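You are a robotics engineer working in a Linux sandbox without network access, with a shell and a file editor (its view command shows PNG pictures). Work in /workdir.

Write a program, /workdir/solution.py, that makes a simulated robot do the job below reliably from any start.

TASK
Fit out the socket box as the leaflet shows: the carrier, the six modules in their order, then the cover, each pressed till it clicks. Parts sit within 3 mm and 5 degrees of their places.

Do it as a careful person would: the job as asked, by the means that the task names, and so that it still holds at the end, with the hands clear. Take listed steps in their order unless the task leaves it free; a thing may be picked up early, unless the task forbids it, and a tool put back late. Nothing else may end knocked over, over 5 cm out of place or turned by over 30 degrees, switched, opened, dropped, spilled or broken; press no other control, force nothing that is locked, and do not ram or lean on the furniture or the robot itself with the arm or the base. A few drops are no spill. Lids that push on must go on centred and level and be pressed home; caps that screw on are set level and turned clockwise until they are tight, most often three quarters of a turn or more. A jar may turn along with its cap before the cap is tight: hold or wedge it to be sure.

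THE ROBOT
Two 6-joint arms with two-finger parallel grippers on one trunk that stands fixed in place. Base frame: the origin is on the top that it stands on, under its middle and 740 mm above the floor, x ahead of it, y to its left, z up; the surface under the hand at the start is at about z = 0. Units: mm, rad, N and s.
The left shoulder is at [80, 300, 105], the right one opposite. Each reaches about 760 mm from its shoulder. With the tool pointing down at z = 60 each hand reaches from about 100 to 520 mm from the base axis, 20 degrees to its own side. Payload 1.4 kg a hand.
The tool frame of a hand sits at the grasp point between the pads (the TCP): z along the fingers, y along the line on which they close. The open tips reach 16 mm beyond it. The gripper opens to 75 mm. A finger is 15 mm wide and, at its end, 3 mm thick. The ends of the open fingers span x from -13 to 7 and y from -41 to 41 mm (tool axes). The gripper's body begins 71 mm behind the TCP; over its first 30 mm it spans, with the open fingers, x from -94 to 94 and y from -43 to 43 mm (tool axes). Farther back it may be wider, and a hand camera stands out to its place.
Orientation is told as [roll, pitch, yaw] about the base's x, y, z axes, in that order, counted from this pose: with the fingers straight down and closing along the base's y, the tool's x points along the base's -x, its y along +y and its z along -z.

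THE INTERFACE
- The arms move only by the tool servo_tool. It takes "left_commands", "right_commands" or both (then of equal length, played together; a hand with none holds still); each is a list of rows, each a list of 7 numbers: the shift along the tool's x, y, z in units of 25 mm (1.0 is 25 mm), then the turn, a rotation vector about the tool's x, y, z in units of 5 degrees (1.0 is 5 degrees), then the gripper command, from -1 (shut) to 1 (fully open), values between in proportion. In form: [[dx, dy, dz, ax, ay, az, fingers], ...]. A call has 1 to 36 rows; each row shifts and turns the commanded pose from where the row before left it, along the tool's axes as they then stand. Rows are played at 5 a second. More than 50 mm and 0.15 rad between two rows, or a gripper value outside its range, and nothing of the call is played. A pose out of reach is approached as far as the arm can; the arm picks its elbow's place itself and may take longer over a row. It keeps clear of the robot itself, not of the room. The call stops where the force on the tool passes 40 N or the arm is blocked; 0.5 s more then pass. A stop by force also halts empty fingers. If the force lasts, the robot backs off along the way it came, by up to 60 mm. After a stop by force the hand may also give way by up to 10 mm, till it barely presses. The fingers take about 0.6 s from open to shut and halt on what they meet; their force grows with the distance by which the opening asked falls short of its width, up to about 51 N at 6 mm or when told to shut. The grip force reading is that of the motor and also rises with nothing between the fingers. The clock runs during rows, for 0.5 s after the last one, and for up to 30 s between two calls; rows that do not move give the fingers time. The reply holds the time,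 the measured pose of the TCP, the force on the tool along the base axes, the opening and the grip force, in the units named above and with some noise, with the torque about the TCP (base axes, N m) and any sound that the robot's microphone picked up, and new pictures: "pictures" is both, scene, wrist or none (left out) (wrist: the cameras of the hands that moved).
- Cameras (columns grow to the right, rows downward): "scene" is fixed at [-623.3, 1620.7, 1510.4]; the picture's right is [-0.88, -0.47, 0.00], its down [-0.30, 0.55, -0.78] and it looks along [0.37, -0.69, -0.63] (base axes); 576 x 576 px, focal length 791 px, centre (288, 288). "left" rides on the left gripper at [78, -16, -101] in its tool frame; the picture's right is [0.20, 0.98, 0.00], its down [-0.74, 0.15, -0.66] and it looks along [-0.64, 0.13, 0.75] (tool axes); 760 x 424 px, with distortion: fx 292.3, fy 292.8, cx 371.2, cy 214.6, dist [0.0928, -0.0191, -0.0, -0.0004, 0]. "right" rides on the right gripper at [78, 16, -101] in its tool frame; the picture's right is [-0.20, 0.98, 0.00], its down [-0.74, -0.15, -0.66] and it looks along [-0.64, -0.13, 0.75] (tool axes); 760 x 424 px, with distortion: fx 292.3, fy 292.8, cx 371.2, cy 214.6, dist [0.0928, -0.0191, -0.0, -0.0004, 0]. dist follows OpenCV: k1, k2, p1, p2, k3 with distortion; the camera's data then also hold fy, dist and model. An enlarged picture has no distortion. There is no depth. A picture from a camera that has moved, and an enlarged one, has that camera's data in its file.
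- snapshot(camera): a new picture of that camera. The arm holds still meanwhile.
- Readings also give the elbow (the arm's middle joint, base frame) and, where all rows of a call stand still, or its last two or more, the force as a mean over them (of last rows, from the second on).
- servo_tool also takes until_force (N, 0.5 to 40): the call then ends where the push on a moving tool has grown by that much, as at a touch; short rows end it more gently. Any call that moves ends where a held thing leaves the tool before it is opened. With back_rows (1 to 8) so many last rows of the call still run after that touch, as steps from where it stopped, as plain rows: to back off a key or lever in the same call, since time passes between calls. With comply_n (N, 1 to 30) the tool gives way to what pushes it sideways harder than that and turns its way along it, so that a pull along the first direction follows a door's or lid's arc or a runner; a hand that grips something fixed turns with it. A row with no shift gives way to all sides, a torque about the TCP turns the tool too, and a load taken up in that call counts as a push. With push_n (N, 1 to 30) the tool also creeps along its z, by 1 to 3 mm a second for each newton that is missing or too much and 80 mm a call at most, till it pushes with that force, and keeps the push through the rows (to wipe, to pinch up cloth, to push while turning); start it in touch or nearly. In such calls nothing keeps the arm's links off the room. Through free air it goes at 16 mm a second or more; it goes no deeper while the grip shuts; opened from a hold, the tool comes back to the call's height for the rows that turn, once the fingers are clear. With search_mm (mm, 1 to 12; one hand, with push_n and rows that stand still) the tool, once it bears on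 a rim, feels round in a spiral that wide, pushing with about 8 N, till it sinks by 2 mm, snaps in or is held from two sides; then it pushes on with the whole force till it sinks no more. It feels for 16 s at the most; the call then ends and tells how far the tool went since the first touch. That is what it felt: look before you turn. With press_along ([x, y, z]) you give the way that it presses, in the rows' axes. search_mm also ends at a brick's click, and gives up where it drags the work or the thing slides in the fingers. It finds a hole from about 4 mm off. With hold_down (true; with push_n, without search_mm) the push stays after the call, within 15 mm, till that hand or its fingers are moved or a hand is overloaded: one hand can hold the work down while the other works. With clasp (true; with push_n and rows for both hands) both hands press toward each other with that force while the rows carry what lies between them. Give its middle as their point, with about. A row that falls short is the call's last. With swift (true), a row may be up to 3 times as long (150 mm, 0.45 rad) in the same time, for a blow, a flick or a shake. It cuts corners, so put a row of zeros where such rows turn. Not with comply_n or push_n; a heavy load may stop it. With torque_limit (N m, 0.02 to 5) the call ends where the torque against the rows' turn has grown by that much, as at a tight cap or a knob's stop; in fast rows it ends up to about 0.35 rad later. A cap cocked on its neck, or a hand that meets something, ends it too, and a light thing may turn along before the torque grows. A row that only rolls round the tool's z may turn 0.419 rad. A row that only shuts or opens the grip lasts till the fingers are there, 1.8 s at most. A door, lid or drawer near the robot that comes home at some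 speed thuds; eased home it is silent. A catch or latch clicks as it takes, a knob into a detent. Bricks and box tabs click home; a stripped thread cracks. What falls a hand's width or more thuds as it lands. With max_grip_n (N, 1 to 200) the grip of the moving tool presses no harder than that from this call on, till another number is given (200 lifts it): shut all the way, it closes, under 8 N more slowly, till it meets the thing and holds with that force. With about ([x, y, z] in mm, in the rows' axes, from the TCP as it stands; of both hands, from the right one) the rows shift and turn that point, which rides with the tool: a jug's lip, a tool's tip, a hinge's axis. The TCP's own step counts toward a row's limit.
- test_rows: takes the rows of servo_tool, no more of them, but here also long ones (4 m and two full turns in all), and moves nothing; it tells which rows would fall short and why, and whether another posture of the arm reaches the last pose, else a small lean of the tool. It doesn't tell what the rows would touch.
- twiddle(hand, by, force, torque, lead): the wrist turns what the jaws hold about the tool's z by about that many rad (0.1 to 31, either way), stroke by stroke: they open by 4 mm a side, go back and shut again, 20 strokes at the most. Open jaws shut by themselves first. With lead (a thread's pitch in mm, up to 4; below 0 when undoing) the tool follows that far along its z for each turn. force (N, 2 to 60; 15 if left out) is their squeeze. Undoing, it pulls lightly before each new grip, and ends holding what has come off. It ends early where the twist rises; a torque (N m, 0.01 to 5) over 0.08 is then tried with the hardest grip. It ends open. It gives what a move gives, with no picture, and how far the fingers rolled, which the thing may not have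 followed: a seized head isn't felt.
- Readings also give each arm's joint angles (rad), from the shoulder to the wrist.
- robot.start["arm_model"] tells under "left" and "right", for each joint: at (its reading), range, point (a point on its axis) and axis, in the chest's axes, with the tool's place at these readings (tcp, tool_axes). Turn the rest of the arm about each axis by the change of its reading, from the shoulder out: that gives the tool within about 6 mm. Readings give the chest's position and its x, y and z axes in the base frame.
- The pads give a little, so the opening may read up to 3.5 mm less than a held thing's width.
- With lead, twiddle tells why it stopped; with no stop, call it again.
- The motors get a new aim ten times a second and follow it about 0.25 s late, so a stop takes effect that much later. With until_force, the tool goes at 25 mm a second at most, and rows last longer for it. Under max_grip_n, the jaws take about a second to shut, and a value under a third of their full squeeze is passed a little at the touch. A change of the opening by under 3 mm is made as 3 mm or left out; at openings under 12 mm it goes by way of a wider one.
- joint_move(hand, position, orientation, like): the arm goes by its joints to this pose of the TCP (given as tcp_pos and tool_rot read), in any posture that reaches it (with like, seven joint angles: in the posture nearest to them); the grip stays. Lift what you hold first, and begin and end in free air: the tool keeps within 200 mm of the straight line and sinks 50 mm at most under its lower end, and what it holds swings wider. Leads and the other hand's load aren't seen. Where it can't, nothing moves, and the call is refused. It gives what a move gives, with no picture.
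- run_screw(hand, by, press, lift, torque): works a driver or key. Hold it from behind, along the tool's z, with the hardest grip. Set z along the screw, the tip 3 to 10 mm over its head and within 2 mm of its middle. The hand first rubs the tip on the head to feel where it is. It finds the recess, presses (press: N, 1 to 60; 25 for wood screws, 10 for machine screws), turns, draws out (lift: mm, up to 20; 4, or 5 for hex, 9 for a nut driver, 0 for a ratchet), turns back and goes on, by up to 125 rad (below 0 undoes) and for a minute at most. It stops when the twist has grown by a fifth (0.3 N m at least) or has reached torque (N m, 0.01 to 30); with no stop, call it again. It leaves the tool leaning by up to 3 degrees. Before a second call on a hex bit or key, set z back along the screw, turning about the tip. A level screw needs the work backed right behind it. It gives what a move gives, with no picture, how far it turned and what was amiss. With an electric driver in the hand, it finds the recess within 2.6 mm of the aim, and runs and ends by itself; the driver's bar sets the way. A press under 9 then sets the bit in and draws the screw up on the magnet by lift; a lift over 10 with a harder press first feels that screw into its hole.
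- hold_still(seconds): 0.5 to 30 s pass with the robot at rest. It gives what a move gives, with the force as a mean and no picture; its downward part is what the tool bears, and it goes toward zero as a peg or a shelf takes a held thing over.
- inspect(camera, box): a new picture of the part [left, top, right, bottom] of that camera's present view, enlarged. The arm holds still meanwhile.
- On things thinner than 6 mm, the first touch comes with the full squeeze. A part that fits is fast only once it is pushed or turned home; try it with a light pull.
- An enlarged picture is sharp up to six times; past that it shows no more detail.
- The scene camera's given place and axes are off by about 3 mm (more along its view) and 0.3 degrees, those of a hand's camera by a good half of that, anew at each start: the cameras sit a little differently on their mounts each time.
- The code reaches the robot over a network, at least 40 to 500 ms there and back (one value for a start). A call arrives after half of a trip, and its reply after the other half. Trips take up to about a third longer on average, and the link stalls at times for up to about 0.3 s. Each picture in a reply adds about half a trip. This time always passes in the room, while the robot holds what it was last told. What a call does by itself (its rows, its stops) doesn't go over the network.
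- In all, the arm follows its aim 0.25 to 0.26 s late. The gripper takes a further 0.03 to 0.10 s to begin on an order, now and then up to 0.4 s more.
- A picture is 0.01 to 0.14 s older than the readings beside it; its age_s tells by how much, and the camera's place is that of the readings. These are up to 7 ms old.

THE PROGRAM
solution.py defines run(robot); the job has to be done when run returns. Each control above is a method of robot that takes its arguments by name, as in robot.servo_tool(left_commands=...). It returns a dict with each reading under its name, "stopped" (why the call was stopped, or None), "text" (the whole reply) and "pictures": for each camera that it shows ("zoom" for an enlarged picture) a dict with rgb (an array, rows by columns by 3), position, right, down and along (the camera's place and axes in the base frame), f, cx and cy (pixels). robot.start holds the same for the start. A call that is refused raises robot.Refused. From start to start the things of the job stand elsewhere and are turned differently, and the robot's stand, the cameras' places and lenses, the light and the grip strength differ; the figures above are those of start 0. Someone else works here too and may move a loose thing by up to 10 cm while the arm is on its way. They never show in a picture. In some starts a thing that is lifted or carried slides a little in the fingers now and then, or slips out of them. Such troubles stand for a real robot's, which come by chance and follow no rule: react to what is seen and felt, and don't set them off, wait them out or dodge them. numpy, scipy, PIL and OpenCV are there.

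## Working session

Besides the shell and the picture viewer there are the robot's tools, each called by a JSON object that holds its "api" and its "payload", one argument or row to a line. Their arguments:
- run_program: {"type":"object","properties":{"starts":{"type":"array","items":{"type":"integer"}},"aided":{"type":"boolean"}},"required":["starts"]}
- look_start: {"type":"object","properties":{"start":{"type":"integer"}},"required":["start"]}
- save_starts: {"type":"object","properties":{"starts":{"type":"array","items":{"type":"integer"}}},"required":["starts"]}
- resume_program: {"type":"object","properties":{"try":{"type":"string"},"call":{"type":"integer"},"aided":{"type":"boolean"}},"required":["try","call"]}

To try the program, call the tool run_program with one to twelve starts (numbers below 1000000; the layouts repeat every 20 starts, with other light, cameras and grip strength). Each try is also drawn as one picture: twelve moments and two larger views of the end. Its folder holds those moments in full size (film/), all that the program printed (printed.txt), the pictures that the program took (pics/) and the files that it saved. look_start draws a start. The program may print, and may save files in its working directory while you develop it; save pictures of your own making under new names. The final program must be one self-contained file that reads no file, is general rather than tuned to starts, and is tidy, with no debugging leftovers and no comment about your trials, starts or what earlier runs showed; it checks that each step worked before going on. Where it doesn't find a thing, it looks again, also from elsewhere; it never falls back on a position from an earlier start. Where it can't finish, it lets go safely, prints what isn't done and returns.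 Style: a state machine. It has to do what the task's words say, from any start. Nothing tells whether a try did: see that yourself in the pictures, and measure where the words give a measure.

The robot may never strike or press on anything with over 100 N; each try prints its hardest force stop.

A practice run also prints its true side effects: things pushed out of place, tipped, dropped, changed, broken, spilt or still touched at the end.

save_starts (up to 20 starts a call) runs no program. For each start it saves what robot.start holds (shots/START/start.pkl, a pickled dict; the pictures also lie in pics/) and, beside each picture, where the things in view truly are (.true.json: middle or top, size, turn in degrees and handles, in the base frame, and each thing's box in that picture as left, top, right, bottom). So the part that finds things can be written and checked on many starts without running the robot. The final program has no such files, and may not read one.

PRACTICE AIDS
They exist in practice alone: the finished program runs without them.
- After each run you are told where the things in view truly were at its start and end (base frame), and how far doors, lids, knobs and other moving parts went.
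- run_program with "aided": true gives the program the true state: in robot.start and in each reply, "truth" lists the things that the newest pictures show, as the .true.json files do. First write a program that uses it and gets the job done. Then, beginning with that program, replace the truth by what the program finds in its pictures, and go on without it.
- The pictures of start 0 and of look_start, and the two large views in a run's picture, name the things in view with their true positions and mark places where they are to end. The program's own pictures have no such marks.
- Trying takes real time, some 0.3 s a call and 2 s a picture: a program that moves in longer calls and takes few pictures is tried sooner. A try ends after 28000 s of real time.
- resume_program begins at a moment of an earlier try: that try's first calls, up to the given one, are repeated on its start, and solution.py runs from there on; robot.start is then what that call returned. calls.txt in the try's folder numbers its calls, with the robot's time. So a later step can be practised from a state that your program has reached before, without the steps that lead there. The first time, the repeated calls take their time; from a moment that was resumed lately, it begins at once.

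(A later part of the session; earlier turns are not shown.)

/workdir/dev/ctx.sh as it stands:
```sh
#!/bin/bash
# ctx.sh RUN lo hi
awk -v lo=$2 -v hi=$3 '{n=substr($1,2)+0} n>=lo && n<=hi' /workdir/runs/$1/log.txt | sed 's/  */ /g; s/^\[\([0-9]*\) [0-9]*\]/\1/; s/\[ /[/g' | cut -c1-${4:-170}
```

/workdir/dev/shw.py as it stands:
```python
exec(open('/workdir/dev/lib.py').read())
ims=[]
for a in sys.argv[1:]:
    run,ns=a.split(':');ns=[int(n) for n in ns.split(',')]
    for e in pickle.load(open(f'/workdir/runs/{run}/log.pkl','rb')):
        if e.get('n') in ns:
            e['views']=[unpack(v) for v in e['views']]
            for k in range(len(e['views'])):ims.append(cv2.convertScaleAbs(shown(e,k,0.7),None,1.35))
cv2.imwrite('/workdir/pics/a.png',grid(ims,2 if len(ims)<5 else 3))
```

{"api": "run_program", "payload": {
  "starts": [42,49,47,38,51,52,53,54,55,56,57,59],
  "aided": true
}}

```text
start 42: the program ran to its end; ended at 919 s after 542 calls; force stops 0; side effects: none; picture: runs/027_start42/film.png
truly, at the start (base frame, mm): socket box middle [279.0, 11.0, 29.0], turned 176.0 degrees; carrier frame middle [225.0, 257.0, 16.0], turned 7.0 degrees; white power socket middle [387.0, -310.0, 28.0], turned 7.0 degrees; yellow charger module middle [243.0, -358.0, 20.0], turned 164.0 degrees; green pilot light middle [316.0, -182.0, 20.0], turned -116.0 degrees; blue dimmer module middle [442.0, -196.0, 17.0], turned 0.0 degrees; red power socket middle [259.0, -279.0, 28.0], turned 61.0 degrees; cover frame middle [406.0, 422.0, 19.0], turned 54.0 degrees; socket module board middle [330.0, -270.0, 5.0], turned -90.0 degrees; socket cover board middle [325.0, 340.0, 5.0], turned -89.0 degrees; socket strip leaflet middle [570.0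, 20.0, 133.0], turned -90.0 degrees
truly, at the end (base frame, mm): socket box middle [279.0, 11.0, 29.0], turned 176.0 degrees; carrier frame middle [279.0, 11.0, 59.0], turned -4.0 degrees; white power socket middle [349.0, 7.0, 61.0], turned -4.0 degrees; black rocker module middle [314.0, 9.0, 62.0], turned 176.0 degrees; yellow charger module middle [291.0, 10.0, 61.0], turned -4.0 degrees; green pilot light middle [267.0, 12.0, 62.0], turned 177.0 degrees; blue dimmer module middle [244.0, 14.0, 64.0], turned -4.0 degrees; red power socket middle [209.0, 16.0, 61.0], turned 177.0 degrees; cover frame middle [279.0, 11.0, 68.0], turned -4.0 degrees; socket cover board middle [325.0, 340.0, 5.0], turned -89.0 degrees; socket module board middle [330.0, -270.0, 5.0], turned -90.0 degrees
All parts are fitted.
JUDGE ok 11111111 states {'survey': 1, 'pick': 13, 'approach': 8, 'set_down': 5}

start 49: the program ran to its end; ended at 1057 s after 624 calls; force stops 0; side effects: none; picture: runs/027_start49/film.png
truly, at the start (base frame, mm): socket box middle [293.0, 83.0, 29.0], turned -93.0 degrees; carrier frame middle [161.0, 301.0, 13.0], turned -91.0 degrees; white power socket middle [365.0, -318.0, 28.0], turned 166.0 degrees; black rocker module middle [271.0, -116.0, 20.0], turned 102.0 degrees; yellow charger module middle [380.0, -192.0, 20.0], turned 37.0 degrees; green pilot light middle [269.0, -213.0, 20.0], turned 85.0 degrees; blue dimmer module middle [180.0, -108.0, 17.0], turned 177.0 degrees; red power socket middle [190.0, -186.0, 28.0], turned 178.0 degrees; cover frame middle [394.0, 423.0, 18.0], turned -23.0 degrees; socket module board middle [286.0, -212.0, 5.0], turned -93.0 degrees; socket cover board middle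 [275.0, 377.0, 5.0], turned -92.0 degrees; socket strip leaflet middle [525.0, 77.0, 133.0], turned -92.0 degrees
truly, at the end (base frame, mm): socket box middle [293.0, 83.0, 29.0], turned -93.0 degrees; carrier frame middle [293.0, 83.0, 59.0], turned -93.0 degrees; white power socket middle [297.0, 153.0, 61.0], turned -93.0 degrees; black rocker module middle [296.0, 118.0, 62.0], turned -93.0 degrees; yellow charger module middle [141.0, 46.0, 19.0], turned -70.0 degrees; green pilot light middle [269.0, -213.0, 20.0], turned 85.0 degrees; cover frame middle [394.0, 423.0, 18.0], turned -23.0 degrees; socket cover board middle [275.0, 377.0, 5.0], turned -92.0 degrees; socket module board middle [286.0, -212.0, 5.0], turned -93.0 degrees
321 lower the black rocker did not go in
367 lower the black rocker did not go in
386 lower the black rocker did not go in
407 lower the black rocker did not go in
450 lower the black rocker did not go in
468 lower the black rocker did not go in
544 lower the yellow charger did not go in
582 lower the yellow charger did not go in
596 lower the yellow charger did not go in
614 lower the yellow charger did not go in
Not fitted: yellow charger, green pilot light, blue dimmer, red socket, cover.
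JUDGE ['yellow charger [  56.7 -149.9] -42.0 yaw 23.0 tilt 0', 'green pilot light [285.1  -8.5] -35.0 yaw -2.0 tilt 85', 'blue dimmer [ 161.4 -102.8] -44.0 yaw -90.0 tilt 82', 'red socket [204.  -87.8] -33.0 yaw -89.0 tilt 0', 'cover [-344.8   83.1] -58.0 yaw 70.0 tilt 4'] 11100000 states {'survey': 1, 'pick': 6, 'approach': 13, 'tap': 1, 'set_down': 2}

start 47: the program ran to its end; ended at 1047 s after 546 calls; force stops 0; side effects: none; picture: runs/027_start47/film.png
truly, at the start (base frame, mm): socket box middle [297.0, -65.0, 29.0], turned -16.0 degrees; carrier frame middle [267.0, 238.0, 16.0], turned -88.0 degrees; white power socket middle [435.0, -401.0, 25.0], turned 10.0 degrees; black rocker module middle [261.0, -260.0, 19.0], turned 76.0 degrees; yellow charger module middle [229.0, -453.0, 20.0], turned -58.0 degrees; green pilot light middle [396.0, -481.0, 20.0], turned -67.0 degrees; blue dimmer module middle [304.0, -472.0, 20.0], turned -88.0 degrees; red power socket middle [353.0, -381.0, 28.0], turned 119.0 degrees; cover frame middle [436.0, 257.0, 18.0], turned 148.0 degrees; socket cover board middle [319.0, 240.0, 5.0], turned -88.0 degrees; socket module board middle [322.0, -378.0, 5.0], turned -94.0 degrees; socket strip leaflet middle [569.0, -76.0, 133.0], turned -92.0 degrees
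truly, at the end (base frame, mm): socket box middle [297.0, -65.0, 29.0], turned -16.0 degrees; carrier frame middle [297.0, -65.0, 59.0], turned -16.0 degrees; white power socket middle [230.0, -45.0, 61.0], turned -16.0 degrees; black rocker module middle [263.0, -55.0, 62.0], turned 164.0 degrees; yellow charger module middle [286.0, -62.0, 61.0], turned 164.0 degrees; green pilot light middle [308.0, -69.0, 62.0], turned 164.0 degrees; blue dimmer module middle [331.0, -75.0, 64.0], turned 164.0 degrees; red power socket middle [364.0, -85.0, 61.0], turned 164.0 degrees; cover frame middle [297.0, -65.0, 68.0], turned 164.0 degrees; socket module board middle [322.0, -378.0, 5.0], turned -94.0 degrees; socket cover board middle [319.0, 240.0, 5.0], turned -88.0 degrees
254 lower the black rocker did not go in
All parts are fitted.
JUDGE ok 11111111 states {'survey': 1, 'pick': 12, 'approach': 9, 'set_down': 4}

start 38: the program ran to its end; ended at 1199 s after 660 calls; force stops 0; side effects: none; picture: runs/027_start38/film.png
truly, at the start (base frame, mm): socket box middle [248.0, 35.0, 29.0], turned 179.0 degrees; carrier frame middle [212.0, 253.0, 16.0], turned 56.0 degrees; white power socket middle [393.0, -270.0, 25.0], turned -93.0 degrees; black rocker module middle [166.0, -291.0, 17.0], turned -180.0 degrees; yellow charger module middle [249.0, -274.0, 20.0], turned 88.0 degrees; blue dimmer module middle [228.0, -161.0, 20.0], turned 93.0 degrees; red power socket middle [340.0, -100.0, 26.0], turned 138.0 degrees; cover frame middle [333.0, 333.0, 19.0], turned -84.0 degrees; socket cover board middle [282.0, 327.0, 5.0], turned -84.0 degrees; socket module board middle [280.0, -220.0, 5.0], turned -90.0 degrees; socket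 strip leaflet middle [527.0, 103.0, 133.0], turned -91.0 degrees
truly, at the end (base frame, mm): socket box middle [238.0, 64.0, 29.0], turned 179.0 degrees; carrier frame middle [238.0, 64.0, 59.0], turned -1.0 degrees; white power socket middle [308.0, 63.0, 61.0], turned -1.0 degrees; black rocker module middle [273.0, 63.0, 62.0], turned 179.0 degrees; yellow charger module middle [250.0, 64.0, 61.0], turned 180.0 degrees; green pilot light middle [226.0, 64.0, 62.0], turned 179.0 degrees; blue dimmer module middle [203.0, 64.0, 64.0], turned -1.0 degrees; red power socket middle [168.0, 65.0, 61.0], turned 179.0 degrees; cover frame middle [238.0, 64.0, 68.0], turned 179.0 degrees; socket cover board middle [282.0, 327.0, 5.0], turned -84.0 degrees; socket module board middle [280.0, -220.0, 5.0], turned -90.0 degrees
149 approach the box is not where it was
All parts are fitted.
JUDGE ok 11111111 states {'survey': 1, 'pick': 16, 'approach': 9, 'search': 1, 'set_down': 6}

start 51: the program ran to its end; ended at 1093 s after 596 calls; force stops 0; side effects: none; picture: runs/027_start51/film.png
truly, at the start (base frame, mm): socket box middle [283.0, 165.0, 29.0], turned -172.0 degrees; carrier frame middle [279.0, 538.0, 16.0], turned -85.0 degrees; white power socket middle [329.0, -166.0, 28.0], turned -4.0 degrees; black rocker module middle [238.0, 41.0, 20.0], turned 89.0 degrees; yellow charger module middle [229.0, -154.0, 20.0], turned -55.0 degrees; green pilot light middle [260.0, -6.0, 20.0], turned 93.0 degrees; blue dimmer module middle [397.0, -130.0, 20.0], turned -10.0 degrees; red power socket middle [417.0, -15.0, 28.0], turned -33.0 degrees; cover frame middle [398.0, 602.0, 17.0], turned -81.0 degrees; socket strip leaflet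 middle [576.0, 210.0, 133.0], turned -87.0 degrees; socket cover board middle [318.0, 502.0, 5.0], turned -80.0 degrees; socket module board middle [323.0, -70.0, 5.0], turned -95.0 degrees
truly, at the end (base frame, mm): socket box middle [283.0, 165.0, 29.0], turned -172.0 degrees; carrier frame middle [283.0, 165.0, 59.0], turned -172.0 degrees; white power socket middle [352.0, 175.0, 61.0], turned -173.0 degrees; black rocker module middle [317.0, 170.0, 62.0], turned -173.0 degrees; yellow charger module middle [294.0, 167.0, 61.0], turned -172.0 degrees; green pilot light middle [271.0, 164.0, 62.0], turned -172.0 degrees; blue dimmer module middle [247.0, 161.0, 64.0], turned -172.0 degrees; red power socket middle [213.0, 156.0, 61.0], turned 7.0 degrees; cover frame middle [283.0, 165.0, 68.0], turned 8.0 degrees; socket cover board middle [318.0, 502.0, 5.0], turned -80.0 degrees
504 approach the red socket is held crosswise
All parts are fitted.
JUDGE ok 11111111 states {'survey': 1, 'pick': 15, 'approach': 9, 'set_down': 6}

start 52: the program ran to its end; ended at 1297 s after 727 calls; force stops 0; side effects: none; picture: runs/027_start52/film.png
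truly, at the start (base frame, mm): socket box middle [294.0, 161.0, 29.0], turned -175.0 degrees; carrier frame middle [219.0, 474.0, 14.0], turned 97.0 degrees; white power socket middle [449.0, -149.0, 25.0], turned -177.0 degrees; black rocker module middle [328.0, 32.0, 20.0], turned -120.0 degrees; yellow charger module middle [267.0, -188.0, 18.0], turned -82.0 degrees; green pilot light middle [426.0, -26.0, 20.0], turned -129.0 degrees; blue dimmer module middle [259.0, -122.0, 20.0], turned -118.0 degrees; red power socket middle [288.0, -68.0, 28.0], turned -92.0 degrees; cover frame middle [391.0, 621.0, 19.0], turned -43.0 degrees; socket strip leaflet middle [571.0, 262.0, 133.0], turned -88.0 degrees; socket module board middle [338.0, -73.0, 5.0], turned -92.0 degrees; socket cover board middle [321.0, 543.0, 5.0], turned -86.0 degrees
truly, at the end (base frame, mm): socket box middle [294.0, 161.0, 29.0], turned -175.0 degrees; carrier frame middle [294.0, 161.0, 59.0], turned 5.0 degrees; white power socket middle [364.0, 167.0, 61.0], turned 5.0 degrees; black rocker module middle [329.0, 164.0, 62.0], turned -175.0 degrees; yellow charger module middle [306.0, 162.0, 61.0], turned -175.0 degrees; green pilot light middle [282.0, 160.0, 62.0], turned -175.0 degrees; blue dimmer module middle [259.0, 159.0, 64.0], turned -175.0 degrees; red power socket middle [224.0, 155.0, 61.0], turned 5.0 degrees; cover frame middle [294.0, 161.0, 68.0], turned -175.0 degrees; socket cover board middle [321.0, 543.0, 5.0], turned -86.0 degrees
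224 choose the white socket is out of reach
228 choose the white socket is out of reach
232 choose the white socket is out of reach
238 choose the white socket is out of reach
243 choose the white socket is out of reach
All parts are fitted.
JUDGE ok 11111111 states {'survey': 1, 'pick': 16, 'approach': 9, 'search': 1, 'set_down': 7}

start 53: the program ran to its end; ended at 1070 s after 540 calls; force stops 1, the hardest at 40 N; side effects: none; picture: runs/027_start53/film.png
truly, at the start (base frame, mm): socket box middle [257.0, 17.0, 29.0], turned -143.0 degrees; carrier frame middle [286.0, 380.0, 16.0], turned -103.0 degrees; white power socket middle [406.0, -174.0, 28.0], turned 47.0 degrees; black rocker module middle [248.0, -217.0, 20.0], turned -145.0 degrees; yellow charger module middle [376.0, -333.0, 20.0], turned 142.0 degrees; green pilot light middle [383.0, -250.0, 20.0], turned 39.0 degrees; blue dimmer module middle [452.0, -250.0, 16.0], turned 2.0 degrees; red power socket middle [279.0, -290.0, 28.0], turned 73.0 degrees; cover frame middle [416.0, 378.0, 19.0], turned -77.0 degrees; socket module board middle [336.0, -270.0, 5.0], turned -88.0 degrees; socket cover board middle [315.0, 319.0, 5.0], turned -93.0 degrees; socket strip leaflet middle [578.0, 11.0, 133.0], turned -88.0 degrees
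truly, at the end (base frame, mm): socket box middle [257.0, 17.0, 29.0], turned -143.0 degrees; carrier frame middle [257.0, 17.0, 59.0], turned -143.0 degrees; white power socket middle [313.0, 59.0, 61.0], turned 37.0 degrees; black rocker module middle [285.0, 38.0, 62.0], turned -143.0 degrees; yellow charger module middle [266.0, 24.0, 62.0], turned -142.0 degrees; green pilot light middle [248.0, 9.0, 62.0], turned -143.0 degrees; blue dimmer module middle [228.0, -5.0, 65.0], turned -143.0 degrees; red power socket middle [201.0, -26.0, 61.0], turned 37.0 degrees; cover frame middle [257.0, 17.0, 68.0], turned 37.0 degrees; socket cover board middle [315.0, 319.0, 5.0], turned -93.0 degrees; socket module board middle [336.0, -270.0, 5.0], turned -88.0 degrees
The press ended early: stopped in row 3 (right hand): the force on the tool passed its limit at 40 N (the readings are from after the stop); the commanded pose is now the measured one
All parts are fitted.
JUDGE ok 11111111 states {'survey': 1, 'pick': 12, 'approach': 8, 'set_down': 4, 'tap': 1}

start 54: the program ran to its end; ended at 1521 s after 785 calls; force stops 0; side effects: none; picture: runs/027_start54/film.png
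truly, at the start (base frame, mm): socket box middle [211.0, 62.0, 29.0], turned -34.0 degrees; carrier frame middle [209.0, 408.0, 16.0], turned -88.0 degrees; white power socket middle [300.0, -309.0, 28.0], turned -106.0 degrees; black rocker module middle [274.0, -142.0, 20.0], turned 13.0 degrees; yellow charger module middle [216.0, -342.0, 18.0], turned -88.0 degrees; green pilot light middle [381.0, -182.0, 20.0], turned -23.0 degrees; blue dimmer module middle [383.0, -257.0, 20.0], turned -69.0 degrees; red power socket middle [211.0, -218.0, 28.0], turned -129.0 degrees; cover frame middle [366.0, 434.0, 19.0], turned -20.0 degrees; socket module board middle [284.0, -226.0, 5.0], turned -88.0 degrees; socket cover board middle [264.0, 381.0, 5.0], turned -85.0 degrees; socket strip leaflet middle [527.0, 72.0, 133.0], turned -88.0 degrees
truly, at the end (base frame, mm): socket box middle [211.0, 62.0, 29.0], turned -34.0 degrees; carrier frame middle [211.0, 62.0, 59.0], turned 146.0 degrees; white power socket middle [154.0, 102.0, 61.0], turned -35.0 degrees; black rocker module middle [182.0, 82.0, 62.0], turned -34.0 degrees; yellow charger module middle [202.0, 69.0, 61.0], turned 146.0 degrees; green pilot light middle [221.0, 56.0, 62.0], turned 146.0 degrees; blue dimmer module middle [240.0, 42.0, 64.0], turned 146.0 degrees; red power socket middle [269.0, 23.0, 61.0], turned 146.0 degrees; cover frame middle [211.0, 62.0, 68.0], turned -34.0 degrees; socket cover board middle [264.0, 381.0, 5.0], turned -85.0 degrees; socket module board middle [284.0, -226.0, 5.0], turned -88.0 degrees
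180 search the yellow charger is not in sight
539 set_down stopped in row 5 (right hand): the held thing left the tool; the commanded pose is now the
700 pick stopped in row 6 (left hand): the held thing left the tool; the commanded pose is now the 
All parts are fitted.
JUDGE ok 11111111 states {'survey': 1, 'search': 4, 'pick': 15, 'approach': 8, 'set_down': 5}

start 55: the program ran to its end; ended at 1348 s after 607 calls; force stops 0; side effects: none; picture: runs/027_start55/film.png
truly, at the start (base frame, mm): socket box middle [227.0, 11.0, 29.0], turned 176.0 degrees; carrier frame middle [183.0, 283.0, 16.0], turned 86.0 degrees; white power socket middle [318.0, -376.0, 28.0], turned 34.0 degrees; black rocker module middle [238.0, -180.0, 20.0], turned -89.0 degrees; yellow charger module middle [263.0, -272.0, 20.0], turned -45.0 degrees; green pilot light middle [322.0, -163.0, 18.0], turned 103.0 degrees; blue dimmer module middle [384.0, -268.0, 18.0], turned -14.0 degrees; red power socket middle [197.0, -298.0, 28.0], turned -171.0 degrees; cover frame middle [389.0, 345.0, 18.0], turned 171.0 degrees; socket cover board middle [273.0, 293.0, 5.0], turned -88.0 degrees; socket module board middle [278.0, -280.0, 5.0], turned -91.0 degrees; socket strip leaflet middle [527.0, -1.0, 133.0], turned -91.0 degrees
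truly, at the end (base frame, mm): socket box middle [227.0, 11.0, 29.0], turned 176.0 degrees; carrier frame middle [227.0, 11.0, 59.0], turned -4.0 degrees; white power socket middle [296.0, 5.0, 61.0], turned -5.0 degrees; black rocker module middle [262.0, 8.0, 63.0], turned 175.0 degrees; yellow charger module middle [238.0, 10.0, 62.0], turned 176.0 degrees; green pilot light middle [215.0, 11.0, 62.0], turned 175.0 degrees; blue dimmer module middle [191.0, 13.0, 64.0], turned 176.0 degrees; red power socket middle [157.0, 16.0, 61.0], turned -5.0 degrees; cover frame middle [227.0, 11.0, 68.0], turned 175.0 degrees; socket cover board middle [273.0, 293.0, 5.0], turned -88.0 degrees; socket module board middle [277.0, -280.0, 5.0], turned -91.0 degrees
All parts are fitted.
JUDGE ok 11111111 states {'survey': 1, 'pick': 15, 'approach': 8, 'set_down': 7}

start 56: the program ran to its end; ended at 1187 s after 609 calls; force stops 1, the hardest at 40 N; side effects: none; picture: runs/027_start56/film.png
truly, at the start (base frame, mm): socket box middle [308.0, -22.0, 29.0], turned -7.0 degrees; carrier frame middle [247.0, 263.0, 16.0], turned 94.0 degrees; white power socket middle [442.0, -327.0, 25.0], turned -60.0 degrees; black rocker module middle [427.0, -395.0, 20.0], turned 126.0 degrees; yellow charger module middle [345.0, -305.0, 20.0], turned 38.0 degrees; green pilot light middle [408.0, -230.0, 20.0], turned 25.0 degrees; blue dimmer module middle [321.0, -195.0, 16.0], turned 90.0 degrees; red power socket middle [251.0, -315.0, 28.0], turned 22.0 degrees; cover frame middle [361.0, 255.0, 19.0], turned 113.0 degrees; socket module board middle [330.0, -320.0, 5.0], turned -90.0 degrees; socket cover board middle [314.0, 212.0, 5.0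], turned -85.0 degrees; socket strip leaflet middle [572.0, 33.0, 133.0], turned -89.0 degrees
truly, at the end (base frame, mm): socket box middle [308.0, -22.0, 29.0], turned -7.0 degrees; carrier frame middle [308.0, -22.0, 59.0], turned 172.0 degrees; white power socket middle [239.0, -13.0, 61.0], turned -8.0 degrees; black rocker module middle [273.0, -17.0, 62.0], turned 172.0 degrees; yellow charger module middle [296.0, -20.0, 61.0], turned 172.0 degrees; green pilot light middle [320.0, -23.0, 62.0], turned 173.0 degrees; blue dimmer module middle [343.0, -27.0, 64.0], turned 173.0 degrees; red power socket middle [378.0, -31.0, 61.0], turned -7.0 degrees; cover frame middle [308.0, -22.0, 68.0], turned 172.0 degrees; socket module board middle [330.0, -320.0, 5.0], turned -90.0 degrees; socket cover board middle [314.0, 212.0, 5.0], turned -85.0 degrees
The press ended early: stopped in row 3 (right hand): the force on the tool passed its limit at 40 N (the readings are from after the stop); the commanded pose is now the measured one
All parts are fitted.
JUDGE ok 11111111 states {'survey': 1, 'pick': 14, 'approach': 8, 'set_down': 6}

start 57: the program ran to its end; ended at 663 s after 285 calls; force stops 0; side effects: none; picture: runs/027_start57/film.png
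truly, at the start (base frame, mm): socket box middle [262.0, -22.0, 29.0], turned -95.0 degrees; carrier frame middle [326.0, 217.0, 16.0], turned 169.0 degrees; white power socket middle [400.0, -391.0, 28.0], turned -139.0 degrees; black rocker module middle [226.0, -246.0, 19.0], turned -169.0 degrees; yellow charger module middle [311.0, -394.0, 20.0], turned -111.0 degrees; green pilot light middle [353.0, -218.0, 20.0], turned 9.0 degrees; blue dimmer module middle [425.0, -255.0, 20.0], turned 97.0 degrees; red power socket middle [212.0, -314.0, 24.0], turned 172.0 degrees; cover frame middle [423.0, 299.0, 19.0], turned 178.0 degrees; socket cover board middle [327.0, 309.0, 5.0], turned -95.0 degrees; socket module board middle [330.0, -320.0, 5.0], turned -90.0 degrees; socket strip leaflet middle [570.0, -47.0, 133.0], turned -90.0 degrees
truly, at the end (base frame, mm): socket box middle [262.0, -22.0, 29.0], turned -95.0 degrees; carrier frame middle [262.0, -22.0, 59.0], turned 85.0 degrees; white power socket middle [268.0, 48.0, 61.0], turned -95.0 degrees; black rocker module middle [226.0, -246.0, 19.0], turned -169.0 degrees; yellow charger module middle [311.0, -394.0, 20.0], turned -111.0 degrees; green pilot light middle [353.0, -218.0, 20.0], turned 9.0 degrees; blue dimmer module middle [425.0, -255.0, 20.0], turned 97.0 degrees; red power socket middle [212.0, -314.0, 24.0], turned 172.0 degrees; cover frame middle [423.0, 299.0, 19.0], turned 178.0 degrees; socket module board middle [330.0, -320.0, 5.0], turned -90.0 degrees; socket cover board middle [327.0, 309.0, 5.0], turned -95.0 degrees
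208 choose the black rocker is out of reach
212 choose the black rocker is out of reach
216 choose the black rocker is out of reach
220 choose the black rocker is out of reach
232 pick the black rocker is not as it was
240 choose the black rocker is out of reach
255 pick the fingers did not close on the black rocker
273 pick the fingers did not close on the black rocker
277 pick the black rocker is not as it was
283 pick the black rocker is not as it was
Not fitted: black rocker, yellow charger, green pilot light, blue dimmer, red socket, cover.
JUDGE ['black rocker [261.5 -16.3] -45.0 yaw -74.0 tilt 78', 'yellow charger [378.1  81.2] -35.0 yaw -16.0 tilt 85', 'green pilot light [175.6 107.7] -35.0 yaw -76.0 tilt 85', 'blue dimmer [182.7 182.7] -35.0 yaw 12.0 tilt 85', 'red socket [225.2 -24.4] -43.0 yaw 87.0 tilt 18', 'cover [-333.8  132.4] -49.0 yaw -87.0 tilt 0'] 11000000 states {'survey': 1, 'pick': 7, 'approach': 2}

start 59: the program ran to its end; ended at 1352 s after 659 calls; force stops 0; side effects: none; picture: runs/027_start59/film.png
truly, at the start (base frame, mm): socket box middle [289.0, 26.0, 29.0], turned 152.0 degrees; carrier frame middle [221.0, 397.0, 15.0], turned -83.0 degrees; white power socket middle [433.0, -320.0, 28.0], turned 109.0 degrees; black rocker module middle [228.0, -335.0, 17.0], turned -159.0 degrees; yellow charger module middle [298.0, -327.0, 20.0], turned -4.0 degrees; green pilot light middle [283.0, -199.0, 20.0], turned -63.0 degrees; blue dimmer module middle [207.0, -183.0, 16.0], turned -174.0 degrees; red power socket middle [363.0, -215.0, 28.0], turned -47.0 degrees; cover frame middle [438.0, 384.0, 19.0], turned -165.0 degrees; socket cover board middle [329.0, 322.0, 5.0], turned -92.0 degrees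; socket module board middle [331.0, -266.0, 5.0], turned -84.0 degrees; socket strip leaflet middle [577.0, 86.0, 133.0], turned -93.0 degrees
truly, at the end (base frame, mm): socket box middle [289.0, 27.0, 29.0], turned 152.0 degrees; carrier frame middle [289.0, 27.0, 59.0], turned 152.0 degrees; white power socket middle [351.0, -6.0, 61.0], turned 152.0 degrees; black rocker module middle [320.0, 10.0, 62.0], turned 152.0 degrees; yellow charger module middle [299.0, 21.0, 61.0], turned 152.0 degrees; green pilot light middle [279.0, 32.0, 62.0], turned 152.0 degrees; blue dimmer module middle [258.0, 43.0, 64.0], turned 152.0 degrees; red power socket middle [227.0, 60.0, 61.0], turned -28.0 degrees; cover frame middle [289.0, 27.0, 68.0], turned 152.0 degrees; socket cover board middle [329.0, 322.0, 5.0], turned -92.0 degrees; socket module board middle [331.0, -266.0, 5.0], turned -84.0 degrees
137 pick the carrier is not as it was
All parts are fitted.
JUDGE ok 11111111 states {'survey': 1, 'pick': 16, 'search': 1, 'approach': 8, 'set_down': 7}
```

```bash
cd /workdir; dev/ctx.sh 027_start49 290 325 170; dev/ctx.sh 027_start49 440 500 170 | grep -vE "^\S+ (==|box)"; grep -E "^\S+ \S+ (left|right) \[" runs/027_start49/log.txt;  dev/ctx.sh 027_start47 235 275 170| grep -vE "^\S+ (==)"
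```

```text
298 box black 0.63 [1.6 -0.2 -0.3 0. -0. 0. ] 
298 over [1.5 0.3 0.5] [-1.4 0.2 26.6 -0.3 -0. -0.3] F [-1.2, -1.3, -2.2] w 43.9
311 box black 0.62 [0.6 -0.2 0.1 -0. -0. -0. ] 
311 over [0.7 0.8 5. ] [-0.7 -0.8 22.3 -0.5 -0.3 -0.2] F [5.6, 8.8, 3.6] w 43.9
319 box black 0.64 [-0.2 0.1 -0.4 0. 0. -0. ] 
319 over [0.6 0.5 0.2] [0.5 -0.4 26.9 -0.1 -0.2 0.3] F [-3.0, -4.4, -3.1] w 43.9
319 == lower 
320 lowered False [-1.8 0.7 14.2 0.6 1.3 0.2] F [4.5, 6.2, 8.1] w 43.9
321 INTERRUPTED the black rocker did not go in
321 == recover 
321 == choose 
321 == carry 
321 == approach 
323 box black 0.74 [-1.8 0.2 0.6 -0. 0.1 0.2] 
324 hold black 0.75 0.74 [0.1 -0. -0. -0.1 -0.3 -0. ] inhand [7.2 0.2 23.8] [0.2 -57.3 -0.9]
324 == steer 
441 over [0.8 0.6 0.5] [-0.7 2.1 26.8 -0.4 -0.5 -0.2] F [-3.1, -4.9, -4.6] w 43.9
448 over [0.2 0.3 0.5] [-0.2 1.8 26.8 -0.4 -0.6 -0.1] F [1.5, 2.3, 0.0] w 43.9
449 lowered False [-2. 0. 14.6 0.2 1.2 0.2] F [4.4, 5.6, 6.9] w 43.9
450 INTERRUPTED the black rocker did not go in
453 hold black 0.73 0.73 [-0. -0. -0. -0. -0.1 0. ] inhand [7.3 0.3 23.8] [0.3 -57.3 -0.9]
455 over [1.3 2.2 4.9] [-1.1 -3.6 47.8 -0.2 0.2 0.4] F [-3.9, -5.8, -4.0] w 43.9
458 over [0.7 1.2 13.2] [-0.6 -2.6 40.2 -0.1 -0.1 0.2] F [4.6, 8.3, 4.4] w 43.9
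466 over [0.5 0.4 0.1] [0.5 -1.1 27.1 -0.1 -0. 0.1] F [-3.8, -6.6, -4.0] w 43.9
467 lowered False [-1. -2.1 14.6 0.5 0.8 0.2] F [3.9, 6.9, 7.3] w 43.9
468 INTERRUPTED the black rocker did not go in
471 hold black 0.73 0.72 [-0. 0. -0. -0. 0. 0.1] inhand [7.3 0.3 23.8] [0.2 -57.3 -0.9]
473 over [0.2 2. 5.3] [2.4 -2. 48.2 -0.1 0.4 0.3] F [-7.0, -9.7, -5.6] w 43.9
476 over [1.1 1.3 16. ] [1.5 -1.3 43. -0. 0.3 0.3] F [0.3, 1.8, 3.2] w 43.9
482 over [0.1 0.5 0.9] [2.4 -0.5 26.2 0.1 0. 0.2] F [-0.2, 2.0, 1.0] w 43.9
483 lowered False [-0.9 -0.9 14.4 0.4 1.2 0.3] F [3.6, 6.5, 6.8] w 43.9
484 pushed 8 False [-0.4 -1.6 6.1 0.3 0.8 0.4] F [-2.1, -3.9, 10.7] w 43.9
485 pushed 14 False [-0.4 -1.7 3.5 0.3 0.7 0.4] F [-0.4, -1.9, 17.2] w 43.9
486 TEXT None heard: snap
486 pushed 20 True [-0. -2.3 -5.2 -0.1 -0. 0.5] F [0.4, 0.3, 22.4] w 43.9
487 lowered True [-2.4 -2.2 -0.7 0.1 0.7 0.5] F [-1.4, -4.2, 0.1] w 43.9
490 CHOICE yellow charger right cost 7.5 lean 40 tool tilt 44 seat inf
493 watch yellow 0.83 [0.7 1.6 -0.5 0.4 1.5 0.4] [0.8 1.2 0.8] tilt 86/85 yaw 2
496 watch yellow 0.83 [0.4 -1.2 0.2 -0.6 0. -0.1] [-0.2 2. 0.5] tilt 86/85 yaw 1
498 down [0.9 -0.2 -0.4]
499 grip 44.0 44.5
[117 44] left [-0.2  0.2 -0.  -4.9  3.4 -5.8] [-2.  -1.1 -0.8  0.  -0.2 -0. ] [-20.2  -4.6   2.   -0.2  -0.3  -0. ]
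[117 44] right [ 0.1  0.1  0.4  1.2  0.5 -0.5] [-2.6 -1.   0.   0.   0.   0. ] [ 8.9 -1.9 -2.9 -0.2 -1.1  0. ]
236 box black 0.64 [-0.7 -2.8 -0.9 0.1 0.2 -0.4] 
237 hold black 0.72 0.70 [0.2 0.1 -0.3 0.1 0. -0. ] inhand [3.8 0. 23.4] [-0.1 57.3 -0.3]
239 box black 0.63 [-0.1 1.2 1.9 -0.2 0.1 0.1] 
239 over [0.2 0.7 1.4] [0.2 -0.7 44.2 0.4 -0.3 0.1] F [-4.1, 7.7, -5.5] w 43.9
240 box black 0.63 [0. 0. -0.1 0. -0. -0. ] 
240 over [0.2 0.8 17.5] [0.2 -0.7 44.3 0.4 -0.3 0.1] F [-4.1, 7.7, -5.5] w 43.9
246 box black 0.61 [0.5 -0.1 -0.5 -0. -0.1 0.1] 
246 over [1.5 0.2 0.2] [-1.3 -0.1 27. 0.4 0.3 -0.5] F [1.3, -2.0, 2.2] w 43.9
248 box black 0.62 [0.7 0.9 0.2 -0. -0.1 0.2] 
248 over [0.7 1. 0.2] [-0.5 -0.9 26.9 0.2 0.1 -0.5] F [-2.9, 3.6, -2.1] w 43.9
252 box black 0.60 [0.3 0.2 0.5 0. 0. -0. ] 
252 over [0.2 0.3 1. ] [0. 0.2 26.1 0.3 0.2 -0.3] F [-1.7, 2.7, -3.7] w 43.9
253 lowered False [0.1 -0.5 12.5 -0.5 -0.9 -0.2] F [2.7, -4.9, 9.4] w 43.9
254 INTERRUPTED the black rocker did not go in
256 box black 0.64 [0.6 -0.2 -1.5 0.2 -0.1 -0. ] 
257 hold black 0.75 0.71 [-0.3 -0.1 0.2 0. -1. 0. ] inhand [4.1 -0. 23.2] [-0.1 57.3 -0.3]
259 box black 0.64 [-1.9 -0.8 1. -0.2 0.2 -0.2] 
259 over [3. 1.2 3.3] [2.9 1.2 46.1 0.3 -0.5 0.2] F [-4.8, 8.1, -4.5] w 43.9
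264 box black 0.62 [-0.2 -0.7 0.9 -0.1 -0. -0. ] 
264 over [0.3 1.2 17.3] [-0.3 1.2 44.2 -0.2 -0.1 0.1] F [1.9, -2.0, 0.0] w 43.9
```

```bash
cd /workdir; for s in 53 56; do n=$(grep -m1 "passed its limit" runs/027_start$s/log.txt | sed 's/^\[\([0-9]*\).*/\1/'); dev/ctx.sh 027_start$s $((n-8)) $((n+22)) 150 | grep -v "==" ; done; for f in runs/02[47]*/log.txt; do awk '/== press/{p=$5} /pushed .* True/{print p,$4}' $f; done | sort | uniq -c | awk '{printf "%s %s:%s, ",$2,$3,$1}'
```

```text
241 box black 0.63 [0.1 -0.1 0.4 -0.1 -0. 0. ] 
241 over [0.2 0.1 15.5] [-0.2 0.1 42.5 0.1 0. -0. ] F [1.5, 2.7, 2.9] w 43.9
245 box black 0.64 [0.5 -0.3 -0.2 0. 0. 0. ] 
245 over [0.6 0.1 0.4] [0.6 0.1 27.4 0.1 -0.1 0. ] F [0.0, -0.5, 0.7] w 43.9
246 lowered False [-1.3 0.5 7.5 -0.2 0.7 -0.2] F [2.9, 5.3, 7.3] w 43.9
247 pushed 8 False [-0.9 0.4 4.6 -0.1 0.6 -0.1] F [1.2, 1.5, 13.4] w 43.9
248 TEXT stopped in row 3 (right hand): the force on the tool passed its limit at 40 N (the readings are from after the stop); the commanded pose is n
248 lowered True [-1.3 0.6 -1. 0. 0.3 -0.2] F [-1.1, 0.9, 2.4] w 43.9
251 CHOICE yellow charger right cost 12.0 lean 70 tool tilt 15 seat inf
255 watch yellow 0.72 [0.2 -1.2 -1. 0.3 -0.5 -0.9] [-2.5 0.2 0.2] tilt 84/85 yaw -12
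258 watch yellow 0.71 [0. 1.2 -0.3 -0.6 -0.1 -0.2] [-2. 1.3 0.2] tilt 84/85 yaw -13
261 down [-0.6 0. 0. ]
262 grip 43.8 44.5
264 hold yellow 0.76 0.68 [0.5 0.2 -0.3 -0. 1.3 0.4] inhand [13.1 0.2 18.3] [0.3 57.3 0.3]
264 carry inf 10.870440819211595
266 hold yellow 0.74 0.74 [-0.2 -0.1 -0.1 0.1 0. 0. ] inhand [13.3 0.1 18.1] [0.3 57.3 0.1]
403 box green 0.72 [-0.4 0. 1.2 -0. -0. -0. ] 
403 over [0.9 0.5 1.6] [-0.7 0.4 44.5 0.2 -0.1 -0.3] F [-5.1, -6.9, -3.8] w 43.9
404 box green 0.72 [-0. 0.1 0.2 0. 0. 0.1] 
404 over [0.9 0.5 17.5] [-0.7 0.4 44.4 0.2 -0.1 -0.4] F [-5.1, -6.9, -3.8] w 43.9
408 box green 0.70 [0.8 -0.4 0.2 0.1 0.2 -0.1] 
408 over [0.5 0.5 0.5] [-0.3 0.4 26.5 0.1 -0.1 0.5] F [-1.9, -3.1, -3.7] w 43.9
409 lowered False [0.6 0.2 7.4 0.3 -0.3 0.1] F [2.8, 4.0, 8.6] w 43.9
410 pushed 8 False [0.8 -0.3 5.4 -0. -0.3 0.3] F [0.8, 1.6, 14.3] w 43.9
411 TEXT stopped in row 3 (right hand): the force on the tool passed its limit at 40 N (the readings are from after the stop); the commanded pose is n
411 lowered True [0.1 -0.1 -0.8 -0.3 -0.1 0.4] F [-0.3, -0.5, 1.5] w 43.9
414 CHOICE blue dimmer right cost 13.5 lean 100 tool tilt 5 seat inf
418 watch blue 0.75 [0.3 -0.5 0. -0.1 0. 0.1] [0.4 -1.9 0.1] tilt 101/101 yaw -0
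421 watch blue 0.74 [0.4 0. -0.4 -0. 0.2 0.1] [0.2 -2.3 -0.3] tilt 101/101 yaw -1
423 down [-0. -0.7 1.2]
424 grip 44.0 44.5
426 hold blue 0.76 0.62 [-0.1 0.5 -0.4 -0.5 0.1 -0.2] inhand [12.2 0.4 10.3] [-0.2 57.3 0.6]
426 carry inf 12.834073391204706
428 hold blue 0.73 0.73 [-0.2 0.1 -0.1 -0.2 -0.1 0.2] inhand [12.3 0.4 10. ] [-0. 57.3 0.8]
black 14:17, black 20:4, black 8:1, blue 14:20, blue 8:2, carrier 14:1, carrier 20:15, carrier 26:8, cover 14:2, cover 20:17, cover 26:2, green 14:20, green 20:1, red 14:15, red 20:6, white 14:15, white 20:9, yellow 14:20, yellow 20:1, yellow 8:1, 
```

```bash
cd /workdir; dev/ctx.sh 027_start57 200 285 150 | grep -v "== " ; grep -E "study" runs/027_start57/log.txt | head -9 | cut -c1-120; python3 dev/shw.py 027_start57:212,232,243,246,262,277
```

```text
200 box white 0.67 [-0. 0.1 0.1 0. 0. -0.1] 
200 over [0.5 0.7 0.6] [0.5 -0.7 27.5 -0.1 -0.2 0. ] F [-4.5, -5.0, -4.7] w 44.1
201 lowered False [0.4 -0.3 1.8 0.2 0.1 0.1] F [1.2, 2.9, 3.3] w 44.1
202 pushed 8 False [0.4 -1. 0.4 0.1 -0.1 0.1] F [0.6, 0.0, 11.7] w 44.1
203 pushed 14 False [0.1 -2.1 -0.7 -0.1 -0.1 0.3] F [0.7, -0.2, 16.4] w 44.1
204 TEXT None heard: snap
204 pushed 20 True [1.5 -2. -3.1 -0.3 -0.4 0.2] F [-0.6, 1.4, 22.9] w 44.1
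205 lowered True [-0. -0.6 0.5 -0. 0.1 0.1] F [-1.5, -2.7, -0.5] w 44.1
208 INTERRUPTED the black rocker is out of reach
212 study black 0.49 [38.1 191.2 26.3] tilt 17/78 yaw 69
212 INTERRUPTED the black rocker is out of reach
216 study black 0.52 [33.9 192.9 30.1] tilt 19/78 yaw 71
216 INTERRUPTED the black rocker is out of reach
220 study black 0.57 [33.2 213.2 32.7] tilt 18/78 yaw 72
220 INTERRUPTED the black rocker is out of reach
224 study black 0.64 [33.5 193. 33.3] tilt 19/78 yaw 74
224 CHOICE black rocker left cost 18.8 lean 30 tool tilt 12 seat 0.3076802917765691
229 watch black 0.50 [-2.7 -0.9 1.4 -1.2 1.3 2.7] [32.6 195.2 35.4] tilt 20/78 yaw 77
232 watch black 0.46 [-2.1 0.4 -0.4 -1.4 0.9 -1. ] [33.1 197.3 35.7] tilt 20/78 yaw 76
232 INTERRUPTED the black rocker is not as it was
240 study black 0.58 [33.6 201.2 44.6] tilt 89/78 yaw 59
240 INTERRUPTED the black rocker is out of reach
244 study black 0.55 [27.2 196.5 59. ] tilt 82/78 yaw 76
244 CHOICE black rocker right cost 6.8 lean 40 tool tilt 42 seat inf
248 watch black 0.56 [-13.3 2.3 0.9 1.8 -2.7 -2.1] [27.3 210. 60.1] tilt 84/78 yaw 73
251 watch black 0.56 [-0.8 -1.4 -0.8 0.4 -0.6 -2.9] [28. 210.7 58.6] tilt 84/78 yaw 72
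254 down [-0.1 0.2 2.1]
255 grip 0.0 21.96
255 INTERRUPTED the fingers did not close on the black rocker
256 CHOICE black rocker right cost 7.6 lean 50 tool tilt 34 seat inf
259 watch black 0.58 [-0. 3.2 0.8 0.6 0.8 -0.6] [27.6 210.8 61.9] tilt 85/78 yaw 73
262 watch black 0.68 [0.2 3.1 0.7 0.2 0.7 -2.9] [27.1 210.7 65.1] tilt 85/78 yaw 74
272 down [-0. 0.3 0.3]
273 grip 0.0 21.96
273 INTERRUPTED the fingers did not close on the black rocker
274 CHOICE black rocker right cost 7.0 lean 40 tool tilt 45 seat inf
277 watch black 0.22 [-1.8 -0.6 3.8 -3. 0.6 1.1] [23.5 212.8 64.8] tilt 82/78 yaw 74
277 INTERRUPTED the black rocker is not as it was
281 study black 0.49 [24.4 209.9 63.6] tilt 86/78 yaw 67
281 CHOICE black rocker right cost 12.7 lean 100 tool tilt 14 seat inf
283 watch black 0.39 [5.5 1.3 -4.4 1.4 1.6 -1.9] [21.2 216.2 64.9] tilt 87/78 yaw 68
283 INTERRUPTED the black rocker is not as it was
[88 18] study cover 0.68  [ 0.5  1.  -0.5] tilt 1/0 yaw -0
[93 23] study carrier 0.77  [-0.3  1.2 -0.6] tilt 0/0 yaw -0
[100 26] study yellow 0.69  [-0.8  0.5  0.4] tilt 86/85 yaw -5
[105 28] study green 0.74  [-0.8  0.7  0.5] tilt 85/85 yaw 1
[109 30] study blue 0.68  [-1.1 -1.7 -0.2] tilt 85/85 yaw -20
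[114 32] study red 0.76  [-1.3  0.1  0.5] tilt 18/18 yaw 0
[118 35] study white 0.66  [-1.2 -0.4  1.1] tilt 1/0 yaw -0
[124 43] study black 0.39  [ 39.6 291.8  26.9] tilt 70/78 yaw -14
[130 44] study black 0.51  [ 44.  170.5   8.6] tilt 175/78 yaw -16
```

```bash
cd /workdir; python3 dev/shw.py 027_start57:124,130,212,224,262
```

```text
(no output)
```

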